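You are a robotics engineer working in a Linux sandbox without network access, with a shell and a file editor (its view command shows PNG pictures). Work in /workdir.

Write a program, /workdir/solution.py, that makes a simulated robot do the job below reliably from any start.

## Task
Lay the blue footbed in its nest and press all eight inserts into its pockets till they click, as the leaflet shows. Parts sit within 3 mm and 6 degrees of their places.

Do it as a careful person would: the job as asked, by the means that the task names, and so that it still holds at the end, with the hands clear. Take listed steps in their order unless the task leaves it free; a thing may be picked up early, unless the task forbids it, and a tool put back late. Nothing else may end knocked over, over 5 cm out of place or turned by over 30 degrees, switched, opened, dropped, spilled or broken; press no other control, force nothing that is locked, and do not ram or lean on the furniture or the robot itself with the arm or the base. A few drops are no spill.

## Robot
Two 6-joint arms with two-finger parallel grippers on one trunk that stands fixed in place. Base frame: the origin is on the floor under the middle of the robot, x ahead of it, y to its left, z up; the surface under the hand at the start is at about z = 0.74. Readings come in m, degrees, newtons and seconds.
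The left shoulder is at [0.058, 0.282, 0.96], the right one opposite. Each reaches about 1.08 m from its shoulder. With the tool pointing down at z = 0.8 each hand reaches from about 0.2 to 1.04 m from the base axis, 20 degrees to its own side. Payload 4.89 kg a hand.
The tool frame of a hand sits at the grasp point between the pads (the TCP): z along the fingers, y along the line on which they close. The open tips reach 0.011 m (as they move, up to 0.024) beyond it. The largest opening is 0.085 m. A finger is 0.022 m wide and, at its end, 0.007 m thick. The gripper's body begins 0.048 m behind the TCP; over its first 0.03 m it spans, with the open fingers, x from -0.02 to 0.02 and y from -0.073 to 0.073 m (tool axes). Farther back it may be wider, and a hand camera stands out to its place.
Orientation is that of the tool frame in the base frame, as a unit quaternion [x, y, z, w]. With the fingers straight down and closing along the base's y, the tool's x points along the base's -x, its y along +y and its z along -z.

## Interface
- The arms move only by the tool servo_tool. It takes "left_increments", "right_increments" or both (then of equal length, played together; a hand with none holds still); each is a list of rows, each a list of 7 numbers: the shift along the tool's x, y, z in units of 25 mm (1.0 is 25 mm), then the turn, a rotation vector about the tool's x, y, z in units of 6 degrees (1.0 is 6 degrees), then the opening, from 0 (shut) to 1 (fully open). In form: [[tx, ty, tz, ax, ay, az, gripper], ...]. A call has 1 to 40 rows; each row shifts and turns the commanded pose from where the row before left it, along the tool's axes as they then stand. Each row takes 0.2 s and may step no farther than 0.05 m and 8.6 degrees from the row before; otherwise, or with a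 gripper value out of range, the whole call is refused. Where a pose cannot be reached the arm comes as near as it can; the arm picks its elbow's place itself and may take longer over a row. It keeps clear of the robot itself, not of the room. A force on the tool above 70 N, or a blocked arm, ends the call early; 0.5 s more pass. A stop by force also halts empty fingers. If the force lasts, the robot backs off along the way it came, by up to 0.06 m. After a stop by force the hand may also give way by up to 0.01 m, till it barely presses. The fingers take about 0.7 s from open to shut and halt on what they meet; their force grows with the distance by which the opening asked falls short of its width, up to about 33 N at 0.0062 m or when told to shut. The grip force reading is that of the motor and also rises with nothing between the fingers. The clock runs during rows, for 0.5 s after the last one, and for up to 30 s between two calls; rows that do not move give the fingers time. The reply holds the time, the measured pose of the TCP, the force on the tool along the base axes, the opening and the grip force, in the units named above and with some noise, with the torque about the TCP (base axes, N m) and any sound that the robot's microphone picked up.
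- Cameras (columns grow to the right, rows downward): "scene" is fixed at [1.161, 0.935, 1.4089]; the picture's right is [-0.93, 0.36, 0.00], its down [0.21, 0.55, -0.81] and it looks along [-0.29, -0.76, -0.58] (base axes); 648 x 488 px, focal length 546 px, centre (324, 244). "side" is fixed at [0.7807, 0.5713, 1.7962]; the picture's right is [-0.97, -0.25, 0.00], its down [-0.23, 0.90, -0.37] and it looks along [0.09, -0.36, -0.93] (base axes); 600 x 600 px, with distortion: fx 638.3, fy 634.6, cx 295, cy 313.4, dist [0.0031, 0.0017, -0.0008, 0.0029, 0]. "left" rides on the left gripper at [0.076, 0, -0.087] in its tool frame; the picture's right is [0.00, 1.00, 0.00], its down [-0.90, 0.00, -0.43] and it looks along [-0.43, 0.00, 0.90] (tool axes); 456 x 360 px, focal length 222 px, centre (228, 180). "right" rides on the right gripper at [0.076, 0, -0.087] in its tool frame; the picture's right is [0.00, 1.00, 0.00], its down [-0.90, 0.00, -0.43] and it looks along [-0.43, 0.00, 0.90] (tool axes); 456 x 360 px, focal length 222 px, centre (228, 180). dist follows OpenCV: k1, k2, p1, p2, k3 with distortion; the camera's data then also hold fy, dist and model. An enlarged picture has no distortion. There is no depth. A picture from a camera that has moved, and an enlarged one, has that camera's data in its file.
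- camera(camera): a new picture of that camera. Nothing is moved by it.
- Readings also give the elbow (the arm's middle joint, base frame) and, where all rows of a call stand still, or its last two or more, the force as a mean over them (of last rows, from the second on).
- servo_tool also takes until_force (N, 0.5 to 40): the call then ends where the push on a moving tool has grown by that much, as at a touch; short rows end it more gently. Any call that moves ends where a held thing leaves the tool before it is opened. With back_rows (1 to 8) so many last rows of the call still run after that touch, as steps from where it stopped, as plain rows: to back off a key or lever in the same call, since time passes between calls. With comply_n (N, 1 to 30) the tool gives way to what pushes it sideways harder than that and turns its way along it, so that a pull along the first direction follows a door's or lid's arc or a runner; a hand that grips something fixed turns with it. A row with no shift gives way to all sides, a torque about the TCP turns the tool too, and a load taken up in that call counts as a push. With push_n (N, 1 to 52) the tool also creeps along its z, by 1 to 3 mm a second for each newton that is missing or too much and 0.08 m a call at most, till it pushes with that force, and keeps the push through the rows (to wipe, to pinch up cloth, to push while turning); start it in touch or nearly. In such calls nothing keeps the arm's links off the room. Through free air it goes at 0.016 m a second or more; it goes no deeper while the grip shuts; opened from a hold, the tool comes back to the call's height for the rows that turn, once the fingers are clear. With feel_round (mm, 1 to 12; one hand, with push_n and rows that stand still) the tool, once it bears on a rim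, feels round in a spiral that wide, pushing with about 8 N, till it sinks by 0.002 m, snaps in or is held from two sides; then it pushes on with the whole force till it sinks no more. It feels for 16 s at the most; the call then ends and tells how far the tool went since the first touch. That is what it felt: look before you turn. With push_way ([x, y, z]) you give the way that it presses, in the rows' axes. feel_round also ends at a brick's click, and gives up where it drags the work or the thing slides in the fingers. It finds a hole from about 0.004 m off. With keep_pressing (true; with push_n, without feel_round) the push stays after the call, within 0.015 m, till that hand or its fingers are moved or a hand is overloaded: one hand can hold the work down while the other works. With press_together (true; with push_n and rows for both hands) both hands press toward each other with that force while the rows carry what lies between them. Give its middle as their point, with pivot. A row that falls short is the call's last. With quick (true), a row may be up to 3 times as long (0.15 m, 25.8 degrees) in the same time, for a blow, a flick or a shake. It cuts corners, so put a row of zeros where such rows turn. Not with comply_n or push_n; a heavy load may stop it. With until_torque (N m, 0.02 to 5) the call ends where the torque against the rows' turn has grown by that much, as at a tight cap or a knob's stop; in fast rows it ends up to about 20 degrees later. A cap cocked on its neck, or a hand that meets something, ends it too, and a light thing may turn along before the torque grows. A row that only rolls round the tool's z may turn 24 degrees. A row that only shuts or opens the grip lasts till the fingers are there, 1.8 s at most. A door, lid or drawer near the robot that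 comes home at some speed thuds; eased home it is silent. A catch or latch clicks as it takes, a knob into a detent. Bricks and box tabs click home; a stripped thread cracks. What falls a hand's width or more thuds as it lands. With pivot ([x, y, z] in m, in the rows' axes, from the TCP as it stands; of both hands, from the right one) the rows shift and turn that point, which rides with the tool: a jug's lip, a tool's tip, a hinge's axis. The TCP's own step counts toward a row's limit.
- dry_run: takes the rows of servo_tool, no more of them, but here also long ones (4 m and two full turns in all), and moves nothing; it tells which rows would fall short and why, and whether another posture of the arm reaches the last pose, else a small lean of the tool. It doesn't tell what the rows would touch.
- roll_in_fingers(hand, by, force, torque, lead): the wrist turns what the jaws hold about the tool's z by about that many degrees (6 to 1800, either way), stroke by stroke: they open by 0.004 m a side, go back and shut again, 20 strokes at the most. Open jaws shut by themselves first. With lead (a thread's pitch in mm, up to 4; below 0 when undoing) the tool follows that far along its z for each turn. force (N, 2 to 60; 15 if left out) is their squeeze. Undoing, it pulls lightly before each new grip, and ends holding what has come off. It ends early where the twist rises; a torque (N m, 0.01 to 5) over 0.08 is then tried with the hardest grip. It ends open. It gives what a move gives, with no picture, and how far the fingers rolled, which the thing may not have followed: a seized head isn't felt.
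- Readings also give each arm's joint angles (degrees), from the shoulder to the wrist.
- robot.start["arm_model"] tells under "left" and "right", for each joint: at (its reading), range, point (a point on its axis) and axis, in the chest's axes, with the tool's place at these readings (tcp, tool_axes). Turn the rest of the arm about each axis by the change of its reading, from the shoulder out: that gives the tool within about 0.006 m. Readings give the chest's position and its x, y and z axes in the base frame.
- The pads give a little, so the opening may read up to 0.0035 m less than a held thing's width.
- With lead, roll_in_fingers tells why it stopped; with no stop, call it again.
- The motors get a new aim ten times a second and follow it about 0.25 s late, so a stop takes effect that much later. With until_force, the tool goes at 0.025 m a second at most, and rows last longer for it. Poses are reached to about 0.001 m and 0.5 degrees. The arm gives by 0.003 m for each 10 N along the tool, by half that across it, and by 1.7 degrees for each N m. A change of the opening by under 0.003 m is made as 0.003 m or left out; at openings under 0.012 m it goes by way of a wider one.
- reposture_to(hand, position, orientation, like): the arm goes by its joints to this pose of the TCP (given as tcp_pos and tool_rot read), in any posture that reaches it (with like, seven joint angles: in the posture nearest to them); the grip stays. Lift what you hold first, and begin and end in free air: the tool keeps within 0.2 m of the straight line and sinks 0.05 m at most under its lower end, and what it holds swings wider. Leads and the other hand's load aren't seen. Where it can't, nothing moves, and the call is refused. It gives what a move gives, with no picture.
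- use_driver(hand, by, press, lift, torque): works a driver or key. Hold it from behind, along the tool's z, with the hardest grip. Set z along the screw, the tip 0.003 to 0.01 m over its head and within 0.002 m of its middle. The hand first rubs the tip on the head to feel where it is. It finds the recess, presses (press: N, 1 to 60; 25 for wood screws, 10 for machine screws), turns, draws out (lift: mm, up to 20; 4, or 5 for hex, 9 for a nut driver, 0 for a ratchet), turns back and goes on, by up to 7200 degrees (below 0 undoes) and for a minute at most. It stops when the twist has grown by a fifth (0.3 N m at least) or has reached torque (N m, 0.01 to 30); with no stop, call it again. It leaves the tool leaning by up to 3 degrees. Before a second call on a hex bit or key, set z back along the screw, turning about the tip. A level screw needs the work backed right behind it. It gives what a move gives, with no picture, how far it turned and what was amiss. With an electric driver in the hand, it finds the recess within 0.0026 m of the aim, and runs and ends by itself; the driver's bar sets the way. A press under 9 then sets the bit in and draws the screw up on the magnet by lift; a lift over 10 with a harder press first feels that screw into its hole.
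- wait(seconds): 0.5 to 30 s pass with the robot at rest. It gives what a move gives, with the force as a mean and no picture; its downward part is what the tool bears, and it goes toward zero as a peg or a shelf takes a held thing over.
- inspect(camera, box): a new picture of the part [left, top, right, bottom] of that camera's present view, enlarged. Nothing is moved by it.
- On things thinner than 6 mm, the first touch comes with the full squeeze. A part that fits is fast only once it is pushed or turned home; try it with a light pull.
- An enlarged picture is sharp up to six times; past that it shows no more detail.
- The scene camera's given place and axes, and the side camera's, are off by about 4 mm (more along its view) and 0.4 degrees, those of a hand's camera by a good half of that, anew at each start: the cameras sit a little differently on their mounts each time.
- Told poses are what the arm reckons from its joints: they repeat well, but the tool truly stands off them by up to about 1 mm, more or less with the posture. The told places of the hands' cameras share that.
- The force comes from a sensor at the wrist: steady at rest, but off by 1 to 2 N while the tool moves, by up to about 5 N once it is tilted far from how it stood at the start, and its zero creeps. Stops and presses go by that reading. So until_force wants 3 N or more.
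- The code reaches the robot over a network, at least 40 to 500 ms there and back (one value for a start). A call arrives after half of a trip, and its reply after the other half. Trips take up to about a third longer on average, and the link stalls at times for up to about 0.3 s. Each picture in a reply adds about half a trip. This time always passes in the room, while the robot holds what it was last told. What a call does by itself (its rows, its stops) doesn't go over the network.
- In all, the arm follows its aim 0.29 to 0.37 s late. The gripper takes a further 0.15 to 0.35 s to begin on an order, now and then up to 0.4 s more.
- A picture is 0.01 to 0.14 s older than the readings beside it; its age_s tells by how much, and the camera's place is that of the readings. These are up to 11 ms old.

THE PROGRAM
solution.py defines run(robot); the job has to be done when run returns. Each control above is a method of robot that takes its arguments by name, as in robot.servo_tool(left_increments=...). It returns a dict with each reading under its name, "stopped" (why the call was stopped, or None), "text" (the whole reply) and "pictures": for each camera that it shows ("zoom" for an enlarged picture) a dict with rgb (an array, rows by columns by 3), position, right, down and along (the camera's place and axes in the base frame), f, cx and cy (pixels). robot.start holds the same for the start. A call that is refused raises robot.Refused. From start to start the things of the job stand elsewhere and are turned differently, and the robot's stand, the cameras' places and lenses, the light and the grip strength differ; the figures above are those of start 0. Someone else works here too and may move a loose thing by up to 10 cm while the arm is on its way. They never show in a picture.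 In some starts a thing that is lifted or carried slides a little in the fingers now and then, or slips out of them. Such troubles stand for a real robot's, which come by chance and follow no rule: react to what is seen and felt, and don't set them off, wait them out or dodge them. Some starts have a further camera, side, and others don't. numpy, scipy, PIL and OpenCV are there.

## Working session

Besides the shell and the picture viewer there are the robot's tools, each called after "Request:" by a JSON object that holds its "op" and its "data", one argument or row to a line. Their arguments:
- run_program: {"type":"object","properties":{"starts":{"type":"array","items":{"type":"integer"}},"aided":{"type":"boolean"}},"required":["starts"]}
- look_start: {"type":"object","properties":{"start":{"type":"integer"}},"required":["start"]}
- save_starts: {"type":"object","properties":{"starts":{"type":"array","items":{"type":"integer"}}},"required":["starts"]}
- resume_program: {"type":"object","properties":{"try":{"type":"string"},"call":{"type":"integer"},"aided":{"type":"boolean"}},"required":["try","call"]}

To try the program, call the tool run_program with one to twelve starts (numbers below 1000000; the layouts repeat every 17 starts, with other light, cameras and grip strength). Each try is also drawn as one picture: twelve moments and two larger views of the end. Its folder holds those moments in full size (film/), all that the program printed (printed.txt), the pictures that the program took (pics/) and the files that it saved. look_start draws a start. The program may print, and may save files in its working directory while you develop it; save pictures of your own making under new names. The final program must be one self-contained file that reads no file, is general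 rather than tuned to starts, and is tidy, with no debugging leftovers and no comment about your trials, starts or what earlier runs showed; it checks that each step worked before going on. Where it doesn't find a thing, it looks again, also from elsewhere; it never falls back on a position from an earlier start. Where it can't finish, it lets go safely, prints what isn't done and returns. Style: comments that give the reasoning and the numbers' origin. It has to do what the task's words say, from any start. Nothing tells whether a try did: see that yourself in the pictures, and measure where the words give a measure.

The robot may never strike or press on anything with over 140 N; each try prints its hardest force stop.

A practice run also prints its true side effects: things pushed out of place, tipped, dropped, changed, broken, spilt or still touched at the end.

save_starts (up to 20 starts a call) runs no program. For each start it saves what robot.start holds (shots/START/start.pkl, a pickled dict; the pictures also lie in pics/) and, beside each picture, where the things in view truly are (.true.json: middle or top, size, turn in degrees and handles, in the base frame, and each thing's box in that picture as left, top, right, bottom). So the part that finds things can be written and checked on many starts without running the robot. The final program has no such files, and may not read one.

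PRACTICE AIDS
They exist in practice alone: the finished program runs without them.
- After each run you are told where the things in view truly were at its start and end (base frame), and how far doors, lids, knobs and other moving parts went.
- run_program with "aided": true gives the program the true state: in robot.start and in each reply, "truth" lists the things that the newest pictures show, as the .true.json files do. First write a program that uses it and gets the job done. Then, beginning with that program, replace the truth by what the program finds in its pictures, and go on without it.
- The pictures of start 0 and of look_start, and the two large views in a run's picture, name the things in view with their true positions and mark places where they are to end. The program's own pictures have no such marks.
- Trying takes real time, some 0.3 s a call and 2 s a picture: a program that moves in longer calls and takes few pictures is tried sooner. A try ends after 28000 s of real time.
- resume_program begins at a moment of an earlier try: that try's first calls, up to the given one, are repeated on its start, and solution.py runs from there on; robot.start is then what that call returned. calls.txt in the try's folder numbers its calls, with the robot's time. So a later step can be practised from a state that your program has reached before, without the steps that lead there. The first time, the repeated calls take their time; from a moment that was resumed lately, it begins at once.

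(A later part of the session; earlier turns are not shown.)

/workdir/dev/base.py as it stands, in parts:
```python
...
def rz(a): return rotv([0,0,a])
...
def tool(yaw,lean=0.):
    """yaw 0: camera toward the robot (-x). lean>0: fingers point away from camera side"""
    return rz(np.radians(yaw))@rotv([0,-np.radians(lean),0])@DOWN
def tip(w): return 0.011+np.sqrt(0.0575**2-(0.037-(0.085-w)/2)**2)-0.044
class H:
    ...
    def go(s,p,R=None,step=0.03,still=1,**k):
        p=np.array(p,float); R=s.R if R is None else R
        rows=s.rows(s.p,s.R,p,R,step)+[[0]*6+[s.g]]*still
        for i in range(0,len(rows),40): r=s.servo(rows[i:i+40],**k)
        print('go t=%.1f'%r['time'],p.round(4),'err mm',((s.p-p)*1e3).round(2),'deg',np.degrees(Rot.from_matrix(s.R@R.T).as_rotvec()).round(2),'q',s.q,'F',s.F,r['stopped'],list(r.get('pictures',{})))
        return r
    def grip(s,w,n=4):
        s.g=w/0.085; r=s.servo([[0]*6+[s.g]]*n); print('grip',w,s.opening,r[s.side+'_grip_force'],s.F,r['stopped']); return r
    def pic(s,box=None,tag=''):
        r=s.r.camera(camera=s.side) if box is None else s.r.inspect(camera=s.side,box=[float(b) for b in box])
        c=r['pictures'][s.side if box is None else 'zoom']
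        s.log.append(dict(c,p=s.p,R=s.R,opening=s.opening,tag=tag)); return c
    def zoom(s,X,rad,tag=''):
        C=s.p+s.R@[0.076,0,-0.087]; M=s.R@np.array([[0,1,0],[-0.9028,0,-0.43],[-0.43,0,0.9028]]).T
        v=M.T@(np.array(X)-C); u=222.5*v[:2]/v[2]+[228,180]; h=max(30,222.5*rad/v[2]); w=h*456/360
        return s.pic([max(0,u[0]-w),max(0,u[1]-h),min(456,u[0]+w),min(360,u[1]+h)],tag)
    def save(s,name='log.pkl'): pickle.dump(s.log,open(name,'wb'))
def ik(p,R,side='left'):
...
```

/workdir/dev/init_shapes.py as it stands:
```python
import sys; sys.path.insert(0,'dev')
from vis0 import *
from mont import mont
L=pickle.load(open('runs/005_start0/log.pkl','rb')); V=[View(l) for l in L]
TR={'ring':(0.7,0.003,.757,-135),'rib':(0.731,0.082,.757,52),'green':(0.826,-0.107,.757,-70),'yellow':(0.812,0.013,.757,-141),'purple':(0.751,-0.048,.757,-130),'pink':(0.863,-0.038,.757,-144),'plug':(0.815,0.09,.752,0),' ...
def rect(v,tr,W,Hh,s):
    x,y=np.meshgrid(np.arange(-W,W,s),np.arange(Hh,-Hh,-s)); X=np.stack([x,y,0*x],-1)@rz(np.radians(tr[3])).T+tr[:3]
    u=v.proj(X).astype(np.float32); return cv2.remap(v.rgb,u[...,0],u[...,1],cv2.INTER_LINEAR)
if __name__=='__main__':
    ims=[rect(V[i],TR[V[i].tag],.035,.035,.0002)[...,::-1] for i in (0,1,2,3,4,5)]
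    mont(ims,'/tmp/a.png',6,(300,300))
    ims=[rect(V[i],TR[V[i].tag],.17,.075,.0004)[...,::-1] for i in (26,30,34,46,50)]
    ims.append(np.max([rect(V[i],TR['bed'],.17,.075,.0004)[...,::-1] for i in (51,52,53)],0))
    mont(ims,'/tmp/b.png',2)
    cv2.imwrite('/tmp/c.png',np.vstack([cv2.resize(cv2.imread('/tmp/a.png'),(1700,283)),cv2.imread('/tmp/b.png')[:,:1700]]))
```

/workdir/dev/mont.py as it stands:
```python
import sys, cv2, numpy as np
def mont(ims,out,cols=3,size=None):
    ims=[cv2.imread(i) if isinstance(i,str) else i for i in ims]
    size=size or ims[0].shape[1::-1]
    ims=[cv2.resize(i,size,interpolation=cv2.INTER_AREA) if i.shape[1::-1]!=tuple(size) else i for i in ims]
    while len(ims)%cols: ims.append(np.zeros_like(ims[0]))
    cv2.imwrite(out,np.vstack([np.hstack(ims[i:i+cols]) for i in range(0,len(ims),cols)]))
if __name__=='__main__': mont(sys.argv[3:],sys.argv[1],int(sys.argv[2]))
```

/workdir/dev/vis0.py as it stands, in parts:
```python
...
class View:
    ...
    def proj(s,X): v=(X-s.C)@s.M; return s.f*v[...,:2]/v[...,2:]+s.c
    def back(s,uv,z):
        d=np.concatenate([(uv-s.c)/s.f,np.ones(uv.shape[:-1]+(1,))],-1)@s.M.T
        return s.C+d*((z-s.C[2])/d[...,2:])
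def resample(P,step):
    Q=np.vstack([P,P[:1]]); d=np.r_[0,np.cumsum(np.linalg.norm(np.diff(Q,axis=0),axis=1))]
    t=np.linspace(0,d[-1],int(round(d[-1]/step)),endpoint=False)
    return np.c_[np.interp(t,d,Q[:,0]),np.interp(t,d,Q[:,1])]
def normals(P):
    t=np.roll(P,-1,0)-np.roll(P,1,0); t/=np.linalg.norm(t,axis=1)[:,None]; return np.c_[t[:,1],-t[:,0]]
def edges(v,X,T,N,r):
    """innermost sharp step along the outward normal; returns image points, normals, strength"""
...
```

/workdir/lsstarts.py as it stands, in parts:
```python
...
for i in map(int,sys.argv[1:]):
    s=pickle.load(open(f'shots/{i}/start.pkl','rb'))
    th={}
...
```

View /tmp/c.png

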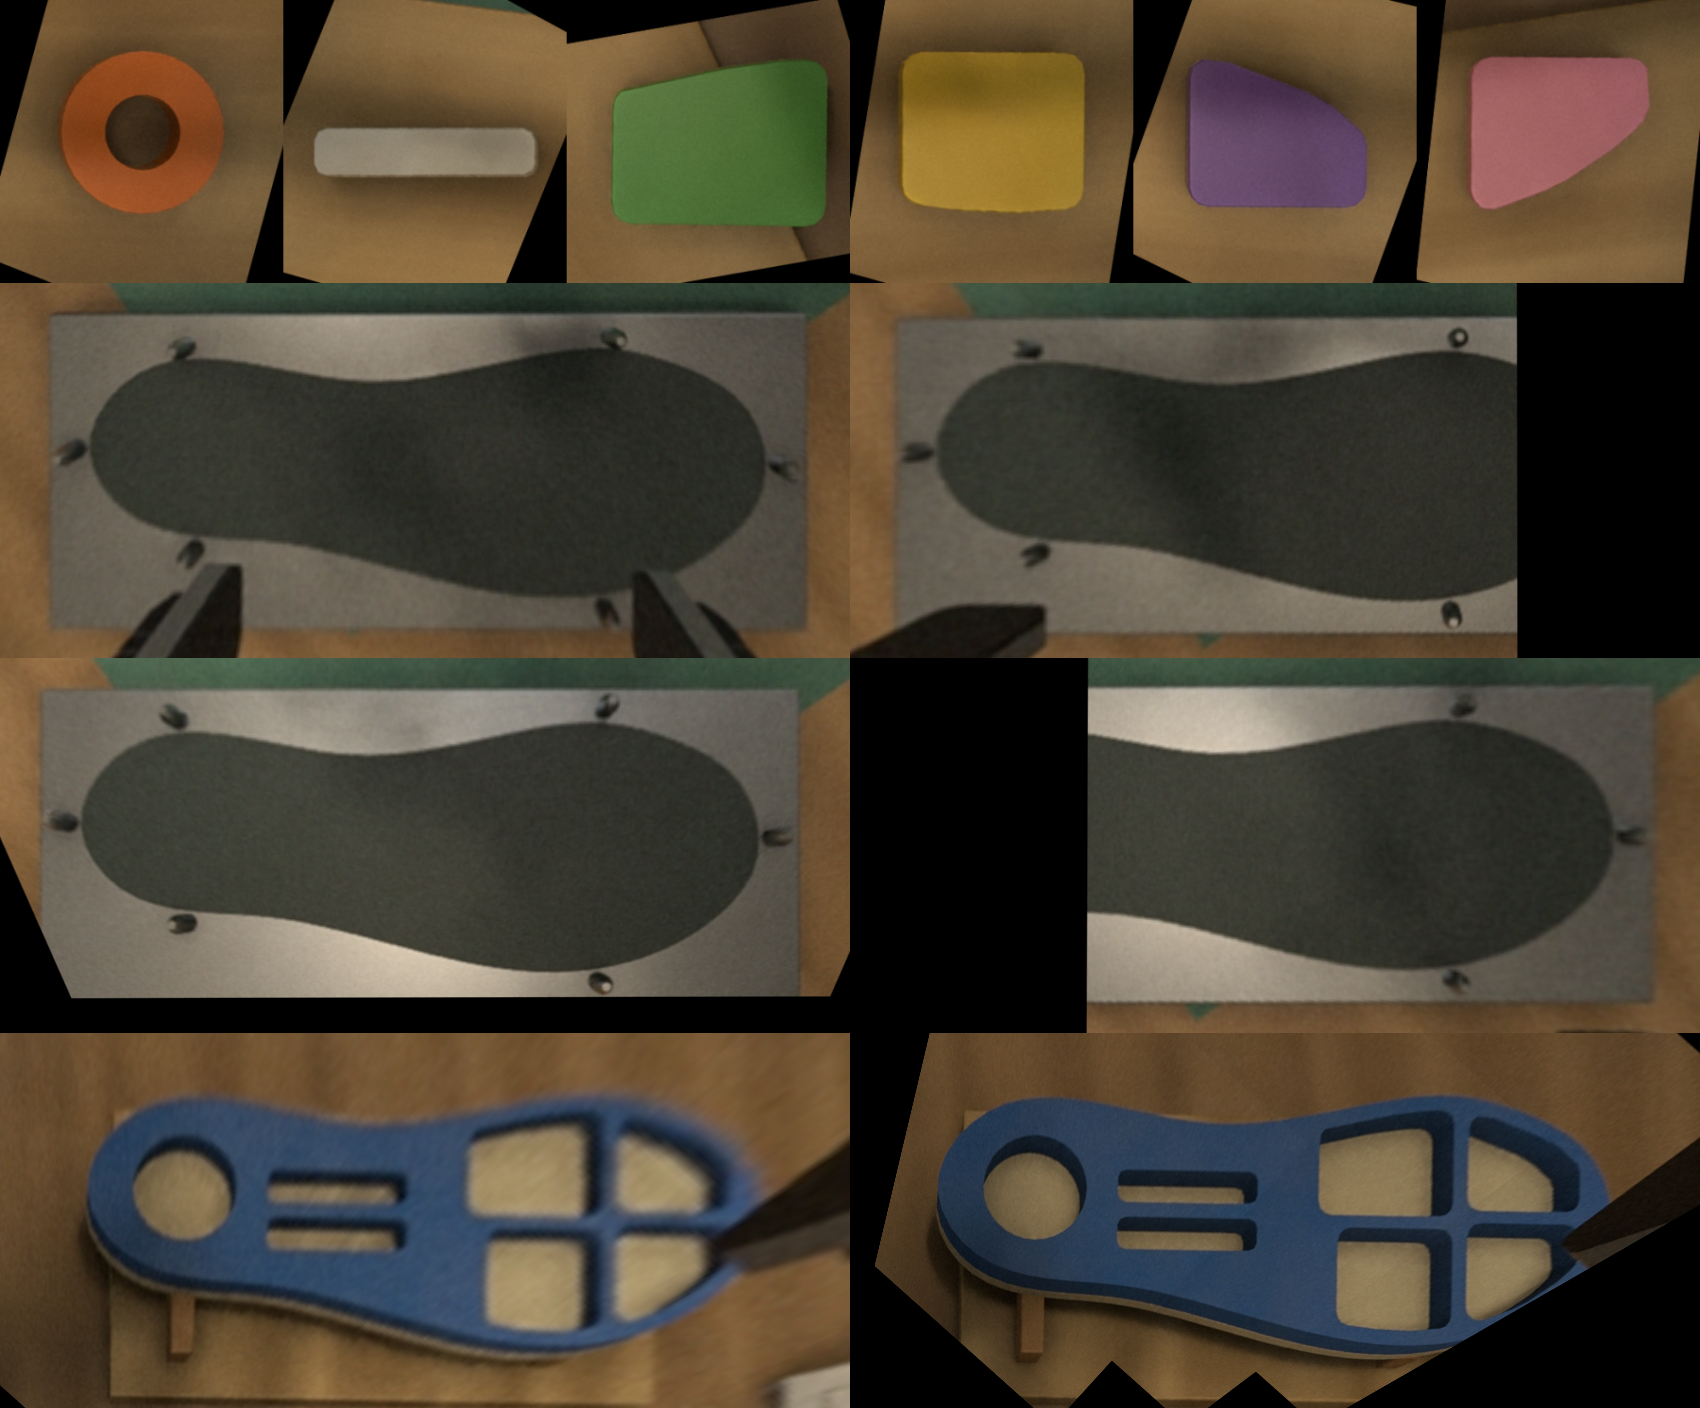

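```bash
cd /workdir; cat > dev/bundle.py <<'E'
import sys; sys.path.insert(0,'dev')
from init_shapes import *
from scipy.optimize import least_squares
from scipy.ndimage import gaussian_filter1d
def contour(im,W,Hh,s,seed,thr):
    f=cv2.GaussianBlur(np.log(im.astype(np.float32)+10),(0,0),1.5); c=f-f.mean(2,keepdims=True)
    i,j=int((Hh-seed[1])/s),int((seed[0]+W)/s)
    m=(np.linalg.norm(c-c[i-3:i+3,j-3:j+3].mean((0,1)),axis=2)<thr).astype(np.uint8)
    return m
def outl(m,W,Hh,s):
    cs,_=cv2.findContours(m,cv2.RETR_EXTERNAL,cv2.CHAIN_APPROX_NONE); c=max(cs,key=cv2.contourArea)[:,0].astype(float)
    P=np.c_[c[:,0]*s-W,Hh-c[:,1]*s]; P=gaussian_filter1d(P,3,axis=0,mode='wrap')
    if cv2.contourArea(P.astype(np.float32),True)<0: P=P[::-1]
    return P
def circ(r,n): a=np.arange(n)*2*np.pi/n; return r*np.c_[np.cos(a),np.sin(a)]
S={'ring':circ(.02,120),'plug':circ(.009,60)}
for i in (1,2,3,4,5):
    k=V[i].tag; im=rect(V[i],TR[k],.035,.035,.0002); m=contour(im,.035,.035,.0002,(0,-.004),.17)
    P=resample(outl(m,.035,.035,.0002),.0008); S[k]=P-(P.max(0)+P.min(0))/2
im=rect(V[34],TR['nest'],.17,.075,.0004); g=cv2.GaussianBlur(im.astype(np.float32),(0,0),1.5); m=((g[...,0]<78)&(g[...,0]-g[...,1]<3)&(g[...,0]>25)).astype(np.uint8); m[:40]=0
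m=cv2.morphologyEx(m,cv2.MORPH_OPEN,cv2.getStructuringElement(cv2.MORPH_ELLIPSE,(41,41)))
P=resample(outl(m,.17,.075,.0004),.002); S['sole']=P-(P.max(0)+P.min(0))/2; print(np.ptp(P,axis=0))
for v in V:
    if v.tag=='nest': v.tag='sole'
TR['sole']=TR['nest']
keys=list(S); views=[v for v in V if v.tag in S]
pose={k:np.array([*TR[k][:3],np.radians(TR[k][3])]) for k in keys}
cal=np.array([0,0.0,0,0,0,0]); 
hp=sorted({tuple(v.C0) for v in views}); 
grp={}
for v in views:
    for g in grp:
        if np.linalg.norm(np.array(g)-v.C0)<.001: v.g=grp[g]; break
    else: grp[tuple(v.C0)]=v.g=len(grp)
nu=np.zeros((len(grp),3))
def W3(k,p,P=None):
    P=S[k] if P is None else P
    return np.c_[P,0*P[:,0]]@rz(p[3]).T+p[:3]
def setv(v,cal,nu): v.cal(cal); v.C=v.C+nu[v.g]
for it,rmm in enumerate([5,4,3,2,1.5,1,1,.7,.7,.7,.5,.5,.5]):
    obs=[]
    for v in views:
        setv(v,cal,nu); k=v.tag; X=W3(k,pose[k]); N=np.c_[normals(S[k]),0*X[:,0]]@rz(pose[k][3]).T; T=np.cross([0,0,1],N)
        r=int(max(2,rmm*1e-3*v.f/np.linalg.norm(X.mean(0)-v.C)))+1
        u,n,w=edges(v,X,T,N,r); ok=w>0; obs.append((v,ok,u[ok],n[ok]))
    def unpack(x): return x[:6],{k:x[6+4*i:10+4*i] for i,k in enumerate(keys)},x[6+4*len(keys):].reshape(-1,3)
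    def res(x):
        c,p,nn=unpack(x); out=[]
        for v,ok,u,n in obs:
            setv(v,c,nn); out.append(((v.proj(W3(v.tag,p[v.tag])[ok])-u)*n).sum(1)*.3)
        pr=[c[:3]/.003,c[3:]/.004,nn.ravel()/.0002]+[[(p[k][2]-TR[k][2])/(.0003 if k!='sole' else .003)] for k in keys]+[[(p[k][3])*1e-3] for k in keys]
        return np.concatenate(out+pr)
    x=np.concatenate([cal]+[pose[k] for k in keys]+[nu.ravel()])
    for _ in range(3):
        r0=res(x); J=np.array([(res(x+1e-6*e)-r0)/1e-6 for e in np.eye(len(x))]).T
        sc=.3*max(.5,rmm*1.5) ; w=1/(1+(r0/sc)**2); w[-(6+nu.size+2*len(keys)):]=1
        x=x-np.linalg.solve(J.T@(J*w[:,None])+1e-3*np.eye(len(x)),J.T@(w*r0))
    cal,pose,nu=unpack(x)
    print(it,'med px',np.median(abs(res(x)))/.3,'cal',(cal[:3]*1e3).round(2),np.degrees(cal[3:]).round(3),'nu',nu.std(0)*1e3)
    if it>=2:
        for k in keys:
            D=[]
            for v,ok,u,n in obs:
                if v.tag!=k: continue
                setv(v,cal,nu); Q=((v.back(u,pose[k][2])-pose[k][:3])@rz(pose[k][3]))[:,:2]
                d=np.full(len(ok),np.nan); d[ok]=((Q-S[k][ok])*normals(S[k])[ok]).sum(1); D.append(d)
            d=np.nan_to_num(np.nanmedian(D,0))
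            if k in('ring','plug'): d[:]=np.median(d) if k=='plug' else 0
            d=gaussian_filter1d(d,1 if k!='sole' else 2,mode='wrap')
            P=S[k]+d[:,None]*normals(S[k]); P=gaussian_filter1d(P,.5 if k!='sole' else 1.,axis=0,mode='wrap') if k not in('ring','plug') else P
            S[k]=P
for k in keys: print(k,(np.ptp(S[k],axis=0)*1e3).round(2),pose[k][:3].round(4),np.degrees(pose[k][3]).round(2))
pickle.dump((S,pose,cal),open('dev/shapes0.pkl','wb'))
import matplotlib
E
time python3 dev/bundle.py 2>&1 | grep -v Warn
```

```text
[0.27149537 0.09874995]
0 med px 0.8027762654809103 cal [-0.78 -0.86 -1.18] [-0.372 -0.155 -0.085] nu [0.17430344 0.18230624 0.19585131]
1 med px 0.7546926258747306 cal [-0.8  -0.84 -0.86] [-0.342 -0.145 -0.092] nu [0.1664225  0.17931271 0.18151876]
2 med px 0.7481096537527998 cal [-0.78 -0.88 -0.84] [-0.356 -0.149 -0.098] nu [0.16794769 0.17461582 0.16681797]
3 med px 0.2509378221607968 cal [-1.1  -0.52 -0.74] [-0.219 -0.032 -0.129] nu [0.1567706  0.14117986 0.13606345]
4 med px 0.2271237921657835 cal [-1.12 -0.47 -0.65] [-0.198 -0.026 -0.13 ] nu [0.16329999 0.14101559 0.13204928]
5 med px 0.22482712794889523 cal [-1.14 -0.48 -0.59] [-0.198 -0.019 -0.135] nu [0.16740504 0.13785031 0.12477371]
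6 med px 0.22189512849522736 cal [-1.14 -0.47 -0.53] [-0.197 -0.019 -0.129] nu [0.17096778 0.13921994 0.12606064]
7 med px 0.22069402985656694 cal [-1.18 -0.52 -0.46] [-0.206 -0.004 -0.135] nu [0.17449696 0.13704838 0.1116746 ]
8 med px 0.2155253561002754 cal [-1.19 -0.54 -0.4 ] [-0.21  -0.    -0.133] nu [0.17851449 0.13885071 0.112252  ]
9 med px 0.2062143113645588 cal [-1.2  -0.55 -0.33] [-0.212  0.004 -0.133] nu [0.18217398 0.14104323 0.11285142]
10 med px 0.20532471835341862 cal [-1.23 -0.61 -0.29] [-0.229  0.017 -0.138] nu [0.18011635 0.13321799 0.09541649]
11 med px 0.21140803920899695 cal [-1.25 -0.63 -0.23] [-0.234  0.025 -0.139] nu [0.18151876 0.1335905  0.09408852]
12 med px 0.2100123649104419 cal [-1.27 -0.64 -0.18] [-0.235  0.03  -0.138] nu [0.18162338 0.13198148 0.09370629]
ring [40. 40.] [0.7009 0.0023 0.7571] -183.27
plug [17.24 17.24] [0.8161 0.0894 0.7521] 35.21
rib [54.76 11.67] [0.732  0.0814 0.7571] 52.23
green [53.27 41.11] [ 0.8259 -0.1084  0.7571] -69.75
yellow [45.18 39.74] [0.8126 0.0122 0.757 ] -140.68
purple [43.72 36.2 ] [ 0.7517 -0.0486  0.7573] -130.24
pink [44.35 37.75] [ 0.8632 -0.0386  0.7564] -143.84
sole [265.6   98.28] [0.9111 0.2338 0.7556] 100.1
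Traceback (most recent call last):
  File "/workdir/dev/bundle.py", line 74, in <module>
    import matplotlib
ModuleNotFoundError: No module named 'matplotlib'
real	0m14.498s
user	0m18.441s
sys	0m0.308s
```

```bash
cd /workdir; python3 - <<'E'
s=open('dev/bundle.py').read()
s=s.replace("np.radians(TR[k][3])]) for k","np.radians(TR[k][3]),1]) for k")
s=s.replace("return np.c_[P,0*P[:,0]]@","return p[4]*np.c_[P,0*P[:,0]]@")
s=s.replace("x[6+4*i:10+4*i]","x[6+5*i:11+5*i]").replace("6+4*len(keys)","6+5*len(keys)")
s=s.replace("    cal,pose,nu=unpack(x)\n","    cal,pose,nu=unpack(x); medr=np.median(abs(res(x)))/.3\n    for k in keys: S[k]=S[k]*pose[k][4]; pose[k][4]=1\n")
s=s.replace("np.median(abs(res(x)))/.3,'cal'","medr,'cal'")
s=s.replace("P=gaussian_filter1d(P,.5 if k!='sole' else 1.,axis=0,mode='wrap') if k not in('ring','plug') else P","P=P if it>8 else 2*gaussian_filter1d(P,1,axis=0,mode='wrap')-gaussian_filter1d(P,2**.5,axis=0,mode='wrap')")
s=s.replace("d[:]=np.median(d) if k=='plug' else 0","d[:]=0").replace("import matplotlib","")
s=s.replace("[5,4,3,2,1.5,1,1,.7,.7,.7,.5,.5,.5]","[5,4,3,3,2,2,1.5,1,1,.7,.7,.7,.5,.5,.5]").replace("it>8","it>11")
s+='''
im=np.full((900,1800,3),255,np.uint8)
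for i,k in enumerate(keys):
    o,sc=((130+255*i,130),4500) if k!='sole' else ((900,580),6000)
    for p in S[k]: cv2.circle(im,(int(o[0]+p[0]*sc),int(o[1]-p[1]*sc)),2,(0,0,0),-1)
cv2.imwrite('/tmp/a.png',im)
'''
open('dev/bundle.py','w').write(s)
E
time python3 dev/bundle.py 2>&1 | grep -v Warn | tail -12
```

```text
11 med px 0.16320527660564504 cal [-1.12  0.17 -2.99] [-0.098 -0.024 -0.233] nu [0.07741732 0.07285168 0.05664526]
12 med px 0.16296058936930974 cal [-1.14  0.18 -2.97] [-0.095 -0.019 -0.237] nu [0.07563389 0.07047364 0.05230907]
13 med px 0.16399727490328697 cal [-1.14  0.18 -2.96] [-0.095 -0.019 -0.239] nu [0.07567223 0.0701353  0.05242172]
14 med px 0.1641085168978389 cal [-1.14  0.18 -2.96] [-0.094 -0.018 -0.24 ] nu [0.07545324 0.07009366 0.0523733 ]
ring [107.91 107.91] [ 0.6919 -0.0271  0.757 ] 328.29
plug [17.99 17.99] [0.816  0.0893 0.752 ] 1084.74
rib [55.77 11.9 ] [0.7321 0.0814 0.7569] 52.31
green [54.31 41.9 ] [ 0.826  -0.1084  0.7571] -69.62
yellow [45.98 40.48] [0.8125 0.0121 0.7569] -140.6
purple [44.57 36.86] [ 0.7516 -0.0487  0.7572] -130.25
pink [44.95 38.3 ] [ 0.8634 -0.0387  0.7569] -143.9
sole [273.43 101.26] [0.912  0.2342 0.7525] 100.13
real	0m15.322s
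user	0m19.963s
sys	0m0.289s
```

View /tmp/a.png

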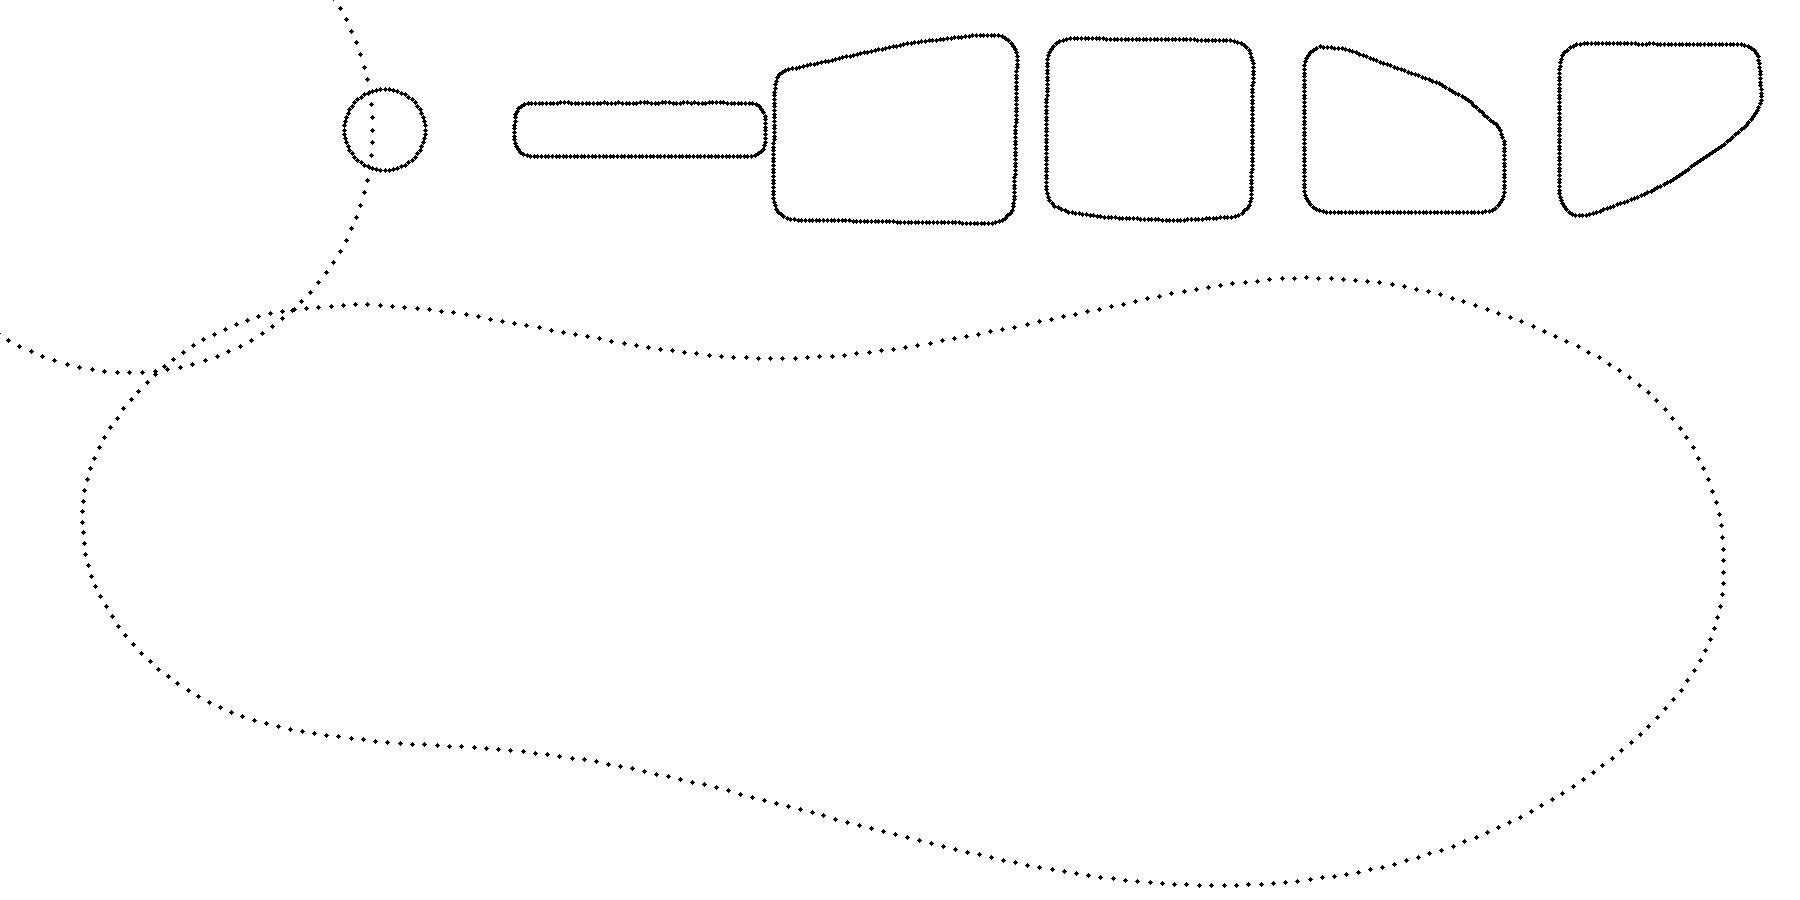

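```bash
cd /workdir; sed -i "s/\[\[(p\[k\]\[3\])\*1e-3\] for k in keys\]/[[(p[k][3]-np.radians(TR[k][3]))*(1e3 if k in('ring','plug') else 1e-3)] for k in keys]/" dev/bundle.py; python3 dev/bundle.py 2>&1 | grep -v Warn | tail -9
cat > dev/bedfit.py <<'E'
import sys; sys.path.insert(0,'dev')
from init_shapes import *
S,pose,cal=pickle.load(open('dev/shapes0.pkl','rb'))
PK=[('ring',-.096,.013),('rib',-.035,.0138),('rib',-.035,-.0054),('green',.0444,.0226),('yellow',.0476,-.0238),('purple',.0992,.0194),('pink',.0992,-.022)]
x=np.array([1.125,.405,.765,np.radians(-48),1,1]+[a for k,px,py in PK for a in (px,py,0,.0005)])
def pts(x):
    P=[S['sole']*x[4:6]]; N=[normals(S['sole'])]
    for i,(k,_,_) in enumerate(PK):
        a=x[6+4*i:10+4*i]; R=rz(a[2])[:2,:2]; n=normals(S[k])@R.T; P.append(S[k]@R.T+a[:2]+a[3]*n); N.append(-n)
    P=np.vstack(P); N=np.vstack(N); R=rz(x[3])
    return np.c_[P,0*P[:,0]]@R.T+x[:3],np.c_[N,0*P[:,0]]@R.T
vs=[V[i] for i in (51,52,53,54)]
for v in vs: v.cal(cal)
x0=x.copy()
for rmm in (2.5,2.5,2,2,1.5,1,1,.7,.7):
    X,N=pts(x); obs=[]
    for v in vs:
        u,n,w=edges(v,X,np.cross([0,0,1],N),N,int(rmm*3)+1); ok=w>0; obs.append((v,ok,u[ok],n[ok]))
    def res(x):
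        X,_=pts(x); return np.concatenate([((v.proj(X[ok])-u)*n).sum(1) for v,ok,u,n in obs]+[[(x[2]-.765)*1e4,x[8]*1e4]])
    for _ in range(4):
        r0=res(x); J=np.array([(res(x+1e-6*e)-r0)/1e-6 for e in np.eye(len(x))]).T; w=1/(1+(r0/rmm)**2); w[-2:]=1
        x=x-np.linalg.solve(J.T@(J*w[:,None])+1e-3*np.eye(len(x)),J.T@(w*r0))
    print(np.median(abs(res(x))))
print(x[:3],np.degrees(x[3]),x[4:6])
for i,p in enumerate(PK): a=x[6+4*i:10+4*i]; print(p[0],(a[:2]*1e3).round(2),np.degrees(a[2]).round(2),(a[3]*1e3).round(2))
pickle.dump((PK,x),open('dev/bed0.pkl','wb'))
E
python3 dev/bedfit.py
cat > dev/reach.py <<'E'
import sys,json,glob; sys.path.insert(0,'dev')
from base import *
def truth(i):
    th={}
    for f in sorted(glob.glob(f'shots/{i}/pics/*.true.json')):
        for t in json.load(open(f))['things']: th[(t['name'],tuple(t['centre']))]=t
    return list(th.values())
if __name__=='__main__':
  for i in range(17):
    T=truth(i); b=[t for t in T if t['name']=='blue footbed'][0]; n=[t for t in T if t['name']=='footbed nest'][0]
    def at(b,x,y): return np.array(b['centre'])+rz(np.radians(b['yaw']))@[x,y,0]
    def minlean(P,yaw,w):
        for l in range(0,70):
            R=tool(yaw,l)
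            if ik(P-R[:,2]*tip(w),R)[0]<0.812: return l
    out=[minlean(at(b,x,.012),b['yaw']+s,.07) for x in (-.092,-.06,-.035) for s in (0,)]
    rim=minlean(at(b,-.096,.013)+[0,.028,0],0,.017)
    pk=[]
    for x,y in ((-.096,.013),(-.035,0),(.046,.023),(.046,-.023),(.099,.02),(.099,-.02)):
        P=at(n,x,y)+[0,0,.012]; pk.append(minlean(P,np.degrees(np.arctan2(P[1]-.42,P[0]-.06))+8,.04))
    far=[(t['name'][:6],minlean(np.array(t['centre']),np.degrees(np.arctan2(t['centre'][1]-.42,t['centre'][0]-.06))+8,.04)) for t in T if t.get('size',[1])[0]<.06]
    print(i,'bed yaw',b['yaw'],'across',out,'rim',rim,'| nest',n['yaw'],pk,[f for f in far if f[1]])
E
python3 dev/reach.py
```

```text
14 med px 0.16283276321245618 cal [-1.13  0.18 -2.96] [-0.096 -0.02  -0.239] nu [0.08548521 0.07624123 0.0538262 ]
ring [40.83 40.83] [0.7009 0.0023 0.757 ] -135.0
plug [18.02 18.02] [0.8161 0.0894 0.752 ] 0.0
rib [55.78 11.9 ] [0.7321 0.0814 0.7569] 52.32
green [54.32 41.91] [ 0.826  -0.1084  0.7571] -69.61
yellow [45.98 40.48] [0.8125 0.0121 0.7569] -140.6
purple [44.57 36.87] [ 0.7516 -0.0487  0.7572] -130.26
pink [44.95 38.3 ] [ 0.8634 -0.0387  0.7569] -143.89
sole [273.41 101.25] [0.912  0.2342 0.7525] 100.13
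0.17658229728759056
0.15467503080343456
0.1489970445812631
0.1481848208630422
0.14526570335722144
0.14014513562543482
0.14108064812390014
0.13441381125423857
0.13691103041704683
[1.12622079 0.40619258 0.76493035] -48.75570770190135 [1.0036897  1.00983047]
ring [-97.5    9.97] 0.0 0.56
rib [-35.45  11.34] 0.18 0.63
rib [-35.43  -7.75] 0.21 0.62
green [45.6  22.44] 1.12 0.7
yellow [ 49.75 -24.52] 0.63 0.67
purple [99.27 21.14] 0.29 3.77
pink [101.93 -20.65] 0.6 0.55
0 bed yaw -48.0 across [42, None, None] rim 22 | nest 100.0 [0, 0, 0, 0, 0, 0] [('green ', 3), ('pink t', 1)]
1 bed yaw -68.0 across [None, None, None] rim 22 | nest 140.0 [0, 0, 0, 0, 0, 0] []
2 bed yaw -53.0 across [38, 56, None] rim 19 | nest 166.0 [8, 0, 0, 0, 0, 0] [('green ', 6), ('heel p', 9)]
3 bed yaw -17.0 across [15, 23, 30] rim 13 | nest 117.0 [3, 0, 0, 0, 0, 0] [('pink t', 1)]
4 bed yaw -57.0 across [None, None, None] rim 27 | nest -135.0 [0, 0, 0, 0, 0, 0] []
5 bed yaw -69.0 across [None, None, None] rim 20 | nest -32.0 [0, 0, 0, 0, 4, 2] [('green ', 5)]
6 bed yaw -52.0 across [27, 36, 46] rim 15 | nest -79.0 [0, 0, 0, 0, 0, 0] [('green ', 3), ('yellow', 4)]
7 bed yaw -16.0 across [3, 10, 16] rim 3 | nest -35.0 [0, 0, 0, 0, 0, 0] []
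8 bed yaw -63.0 across [None, None, None] rim 27 | nest -65.0 [0, 0, 0, 0, 0, 0] [('pink t', 3)]
9 bed yaw -23.0 across [4, 11, 17] rim 3 | nest -76.0 [0, 0, 0, 0, 0, 0] []
10 bed yaw -49.0 across [16, 24, 31] rim 10 | nest -132.0 [0, 0, 0, 0, 0, 0] []
11 bed yaw -59.0 across [None, None, None] rim 22 | nest 139.0 [0, 0, 0, 0, 0, 0] []
12 bed yaw -26.0 across [18, 27, 35] rim 15 | nest -140.0 [8, 0, 0, 0, 0, 0] [('yellow', 3)]
13 bed yaw -41.0 across [29, 40, None] rim 20 | nest -52.0 [0, 0, 0, 0, 1, 0] []
14 bed yaw -30.0 across [12, 19, 26] rim 9 | nest 152.0 [6, 0, 0, 0, 0, 0] []
15 bed yaw -46.0 across [None, None, None] rim 25 | nest -134.0 [3, 0, 0, 0, 0, 0] []
16 bed yaw -32.0 across [14, 22, 29] rim 11 | nest -47.0 [0, 0, 0, 0, 7, 3] [('heel r', 6)]
```

```bash
cd /workdir; cat > dev/e4.py <<'E'
def side(robot,X,rad,cam='scene'):
    c=robot.start['pictures'][cam]; M=np.array([c['right'],c['down'],c['along']]); v=M@(np.array(X)-c['position']); u=c['f']*v[:2]/v[2]+[c['cx'],c['cy']]; h=c['f']*rad/v[2]
    robot.inspect(camera=cam,box=[float(x) for x in (max(0,u[0]-h*1.33),max(0,u[1]-h),min(c['rgb'].shape[1],u[0]+h*1.33),min(c['rgb'].shape[0],u[1]+h))])
def run(robot):
    h=H(robot); r=H(robot,'right')
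    r.go([0.4,-0.5,1.05])
    R=tool(0,26); Hc=np.array([1.0694,0.4861,0.765])
    corner=Hc+[-0.004,0.0295,-0.0055]
    p=corner-R[:,2]*tip(0.017)-R[:,0]*0.011
    print(ik(p,R))
    h.g=0.03/0.085
    h.go(p+[-0.02,0,0.05],R); h.go(p+[0,0,0.015],R); h.zoom(Hc,0.05)
    h.go(p+[0,0,-0.004],R,until_force=4)
    h.go(h.p+[0,0,0.0],R)
    F0=np.array(robot.wait(seconds=1)['left_mean force']); print(F0)
    h.go(p+[0,0,0.001],R)
    side(robot,Hc,0.06)
    h.grip(0.0,1); h.zoom(Hc,0.05)
    h.go(h.p+[0,0,0.01],R,step=0.005);  side(robot,Hc+[0.05,-0.06,0],0.13)
    h.go(h.p+[-0.01,0,0.03],R,step=0.005);  side(robot,Hc+[0.05,-0.06,0.03],0.13); h.pic()
    rr=robot.wait(seconds=3); print(rr['text'])
    side(robot,Hc+[0.05,-0.06,0.03],0.13); h.pic()
    h.save()
E
cat dev/base.py dev/e4.py > solution.py
cat > dev/show.py <<'E'
import sys,glob; sys.path.insert(0,'/workdir/dev')
from mont import mont
d=sorted(glob.glob(f'/workdir/runs/{int(sys.argv[1]):03d}_*'))[0]
fs=[f for f in sorted(glob.glob(d+'/pics/*.png')) if '/000_' not in f]
a=int(sys.argv[2]) if len(sys.argv)>2 else 0; b=int(sys.argv[3]) if len(sys.argv)>3 else len(fs); cols=int(sys.argv[4]) if len(sys.argv)>4 else 4
print(len(fs),[f.split('/')[-1][:-4] for f in fs[a:b]])
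w=min(456,1600//cols); mont(fs[a:b],'/tmp/a.png',cols,(w,w*360//456))
E
```

```text
(no output)
```

Request:
{"op": "run_program", "data": {
  "starts": [0]
}}

```text
start 0: the program ran to its end; ended at 24 s after 19 calls; force stops 0; side effects: fb bed is still touched; picture: runs/006_start0/film.png
truly, at the start (base frame, m): footbed nest middle [0.911, 0.235, 0.751], turned 100.0 degrees; blue footbed middle [1.124, 0.406, 0.76], turned -48.0 degrees; heel ring middle [0.7, 0.003, 0.752], turned -135.0 degrees; arch rib middle [0.731, 0.082, 0.752], turned 52.0 degrees; arch rib middle [0.658, 0.043, 0.752], turned -138.0 degrees; green ball cushion middle [0.826, -0.107, 0.752], turned -70.0 degrees; yellow ball cushion middle [0.812, 0.013, 0.752], turned -141.0 degrees; purple toe cushion middle [0.751, -0.048, 0.752], turned -130.0 degrees; pink toe cushion middle [0.863, -0.038, 0.752], turned -144.0 degrees; heel plug middle [0.815, 0.09, 0.746], turned 1.0 degrees; yellow cloth middle [0.656, -0.202, 0.756], its own corners [[0.622, -0.174, 0.759], [0.561, -0.271, 0.741], [0.658, -0.136, 0.751], [0.731, -0.177, 0.745]], 23% lying open; cushion board middle [0.766, -0.002, 0.744], turned -135.0 degrees
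truly, at the end (base frame, m): footbed nest middle [0.911, 0.235, 0.751], turned 100.0 degrees; blue footbed middle [1.115, 0.414, 0.799], turned -48.0 degrees; heel ring middle [0.7, 0.003, 0.752], turned -135.0 degrees; arch rib middle [0.731, 0.082, 0.752], turned 52.0 degrees; arch rib middle [0.658, 0.043, 0.752], turned -138.0 degrees; green ball cushion middle [0.826, -0.107, 0.752], turned -70.0 degrees; yellow ball cushion middle [0.812, 0.013, 0.752], turned -141.0 degrees; purple toe cushion middle [0.751, -0.048, 0.752], turned -130.0 degrees; pink toe cushion middle [0.863, -0.038, 0.752], turned -144.0 degrees; heel plug middle [0.815, 0.09, 0.746], turned 1.0 degrees; footbed board middle [1.124, 0.406, 0.748], turned -138.0 degrees
go t=3.5 [ 0.4  -0.5   1.05] err mm [-1.1  0.1 -0.3] deg [0.11 0.   0.  ] q [-35.9, -23.0, 0.0, 121.7, 98.7, 89.9, -36.0] F [ 0.   0.1 -0.3] None []
(np.float64(0.8031272682288608), array([-14.60832918,  21.16472796, -13.18424746]))
go t=8.4 [1.0446 0.5156 0.8363] err mm [-0.68  0.8  -0.87] deg [0.   0.35 0.  ] q [-15.0, 70.9, 0.0, 32.0, 127.7, 83.6, -13.5] F [ 0.3  0.  -0.8] None []
go t=9.6 [1.0646 0.5156 0.8013] err mm [-0.48 -0.6  -0.17] deg [ 0.22 -0.24  0.05] q [-14.5, 78.3, 0.0, 22.3, 126.2, 83.9, -13.2] F [ 0.3 -0.1 -0.3] None []
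go t=11.3 [1.0646 0.5156 0.7823] err mm [0.82 0.2  2.43] deg [-0.22 -0.24 -0.05] q [-14.7, 80.0, 0.0, 21.1, 126.6, 83.3, -13.1] F [0.2 0.  2.6] None []
go t=12.4 [1.0654 0.5158 0.7847] err mm [0.2 0.  0. ] deg [-0.22  0.12 -0.05] q [-14.6, 80.4, 0.0, 20.1, 125.6, 83.5, -13.2] F [ 0.1 -0.3  2.6] None []
[-0.03 -0.31  2.62]
go t=15.1 [1.0646 0.5156 0.7873] err mm [-0.28 -0.6  -1.97] deg [ 0.5   0.35 -0.12] q [-14.5, 80.0, 0.0, 20.8, 125.8, 84.2, -13.3] F [0.4 0.1 0.1] None []
grip 0.0 0.014 32.6 [ 0.4 -0.9  1.2] None
go t=18.0 [1.0643 0.5153 0.7958] err mm [-0.1  0.  -0.9] deg [0.58 0.46 0.02] q [-14.4, 79.4, 0.0, 20.4, 124.9, 84.3, -13.3] F [ 0.2  0.1 -1. ] None []
go t=20.4 [1.0542 0.5153 0.8249] err mm [0.5 0.4 0.3] deg [ 0.   -0.24  0.  ] q [-14.8, 73.9, 0.0, 27.7, 127.1, 83.5, -13.3] F [ 0.1 -0.1 -1.2] None []
time: 24.1
left_tcp_pos: [1.0547, 0.5156, 0.8252]
left_tool_rot: [0.0, 0.974, 0.0, 0.227]
left_wrist_force: [0.4, 0.0, -1.2]
left_mean force: [0.24, 0.07, -1.04]
left_ft_torque: [0.03, 0.02, 0.0]
left_opening: 0.0113
left_grip_force: 32.6
left_joint angles: [-14.8, 73.9, 0.0, 27.7, 127.1, 83.5, -13.3]
left_elbow: [0.457, 0.517, 1.0779]
right_tcp_pos: [0.3991, -0.4998, 1.0497]
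right_tool_rot: [0.0, 1.0, 0.0, 0.0]
right_wrist_force: [0.1, -0.1, -0.1]
right_mean force: [0.03, -0.14, -0.04]
right_ft_torque: [0.03, 0.02, 0.02]
right_opening: 0.085
right_grip_force: 0.1
right_joint angles: [-35.9, -23.0, 0.0, 121.7, 98.7, 90.0, -35.9]
right_elbow: [-0.0701, -0.317, 1.3511]
chest position: [-0.0, -0.0, 0.96]
chest axes: [[1.0, 0.0, 0.0], [0.0, 1.0, 0.0], [0.0, 0.0, 1.0]]
```

```bash
cd /workdir; head -n 22 runs/006_start0/printed.txt | cut -c1-200; python3 dev/show.py 6
```

```text
go t=3.5 [ 0.4  -0.5   1.05] err mm [-1.1  0.1 -0.3] deg [0.11 0.   0.  ] q [-35.9, -23.0, 0.0, 121.7, 98.7, 89.9, -36.0] F [ 0.   0.1 -0.3] None []
(np.float64(0.8031272682288608), array([-14.60832918,  21.16472796, -13.18424746]))
go t=8.4 [1.0446 0.5156 0.8363] err mm [-0.68  0.8  -0.87] deg [0.   0.35 0.  ] q [-15.0, 70.9, 0.0, 32.0, 127.7, 83.6, -13.5] F [ 0.3  0.  -0.8] None []
go t=9.6 [1.0646 0.5156 0.8013] err mm [-0.48 -0.6  -0.17] deg [ 0.22 -0.24  0.05] q [-14.5, 78.3, 0.0, 22.3, 126.2, 83.9, -13.2] F [ 0.3 -0.1 -0.3] None []
go t=11.3 [1.0646 0.5156 0.7823] err mm [0.82 0.2  2.43] deg [-0.22 -0.24 -0.05] q [-14.7, 80.0, 0.0, 21.1, 126.6, 83.3, -13.1] F [0.2 0.  2.6] None []
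go t=12.4 [1.0654 0.5158 0.7847] err mm [0.2 0.  0. ] deg [-0.22  0.12 -0.05] q [-14.6, 80.4, 0.0, 20.1, 125.6, 83.5, -13.2] F [ 0.1 -0.3  2.6] None []
[-0.03 -0.31  2.62]
go t=15.1 [1.0646 0.5156 0.7873] err mm [-0.28 -0.6  -1.97] deg [ 0.5   0.35 -0.12] q [-14.5, 80.0, 0.0, 20.8, 125.8, 84.2, -13.3] F [0.4 0.1 0.1] None []
grip 0.0 0.014 32.6 [ 0.4 -0.9  1.2] None
go t=18.0 [1.0643 0.5153 0.7958] err mm [-0.1  0.  -0.9] deg [0.58 0.46 0.02] q [-14.4, 79.4, 0.0, 20.4, 124.9, 84.3, -13.3] F [ 0.2  0.1 -1. ] None []
go t=20.4 [1.0542 0.5153 0.8249] err mm [0.5 0.4 0.3] deg [ 0.   -0.24  0.  ] q [-14.8, 73.9, 0.0, 27.7, 127.1, 83.5, -13.3] F [ 0.1 -0.1 -1.2] None []
time: 24.1
left_tcp_pos: [1.0547, 0.5156, 0.8252]
left_tool_rot: [0.0, 0.974, 0.0, 0.227]
left_wrist_force: [0.4, 0.0, -1.2]
left_mean force: [0.24, 0.07, -1.04]
left_ft_torque: [0.03, 0.02, 0.0]
left_opening: 0.0113
left_grip_force: 32.6
left_joint angles: [-14.8, 73.9, 0.0, 27.7, 127.1, 83.5, -13.3]
left_elbow: [0.457, 0.517, 1.0779]
right_tcp_pos: [0.3991, -0.4998, 1.0497]
8 ['005_zoom', '011_zoom', '013_zoom', '015_zoom', '018_zoom', '019_left', '021_zoom', '022_left']
```

View /tmp/a.png

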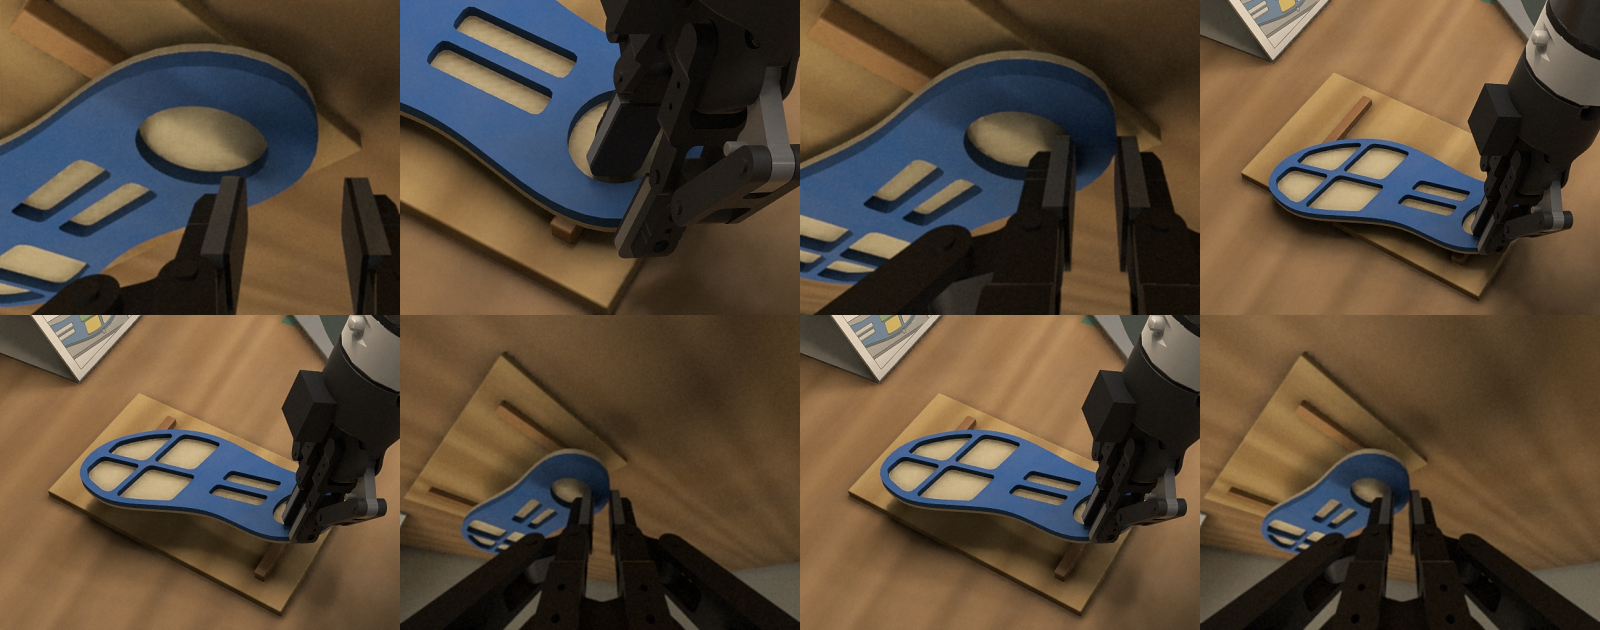

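```bash
cd /workdir; cat > dev/maps.py <<'E'
import sys; sys.path.insert(0,'dev')
from vis0 import *
from mont import mont
ims=[]
for i in range(17):
    s=pickle.load(open(f'shots/{i}/start.pkl','rb')); v=View(s['pictures']['side'])
    y,x=np.meshgrid(np.arange(.7,-.35,-.003),np.arange(1.35,.35,-.003)); X=np.stack([x,y,0*x+.74],-1)
    u=v.proj(X).astype(np.float32); im=cv2.remap(v.rgb,u[...,0],u[...,1],cv2.INTER_LINEAR)[...,::-1].copy()
    im=np.clip(im*(110/np.median(im[im>0])),0,255).astype(np.uint8)
    px=lambda x,y:(int((.7-y)/.003),int((1.35-x)/.003))
    cv2.circle(im,px(.06,.42),int(.92/.003),(0,0,255),1); cv2.circle(im,px(.06,-.42),int(.92/.003),(255,0,0),1); cv2.putText(im,str(i),(5,20),0,.7,(255,255,255),2)
    for a in np.arange(.4,1.4,.1):
        for b in np.arange(-.3,.71,.1): cv2.circle(im,px(a,b),1,(255,255,255),-1)
    ims.append(im)
mont(ims,'/tmp/a.png',6,(320,305))
E
python3 dev/maps.py
```

```text
(no output)
```

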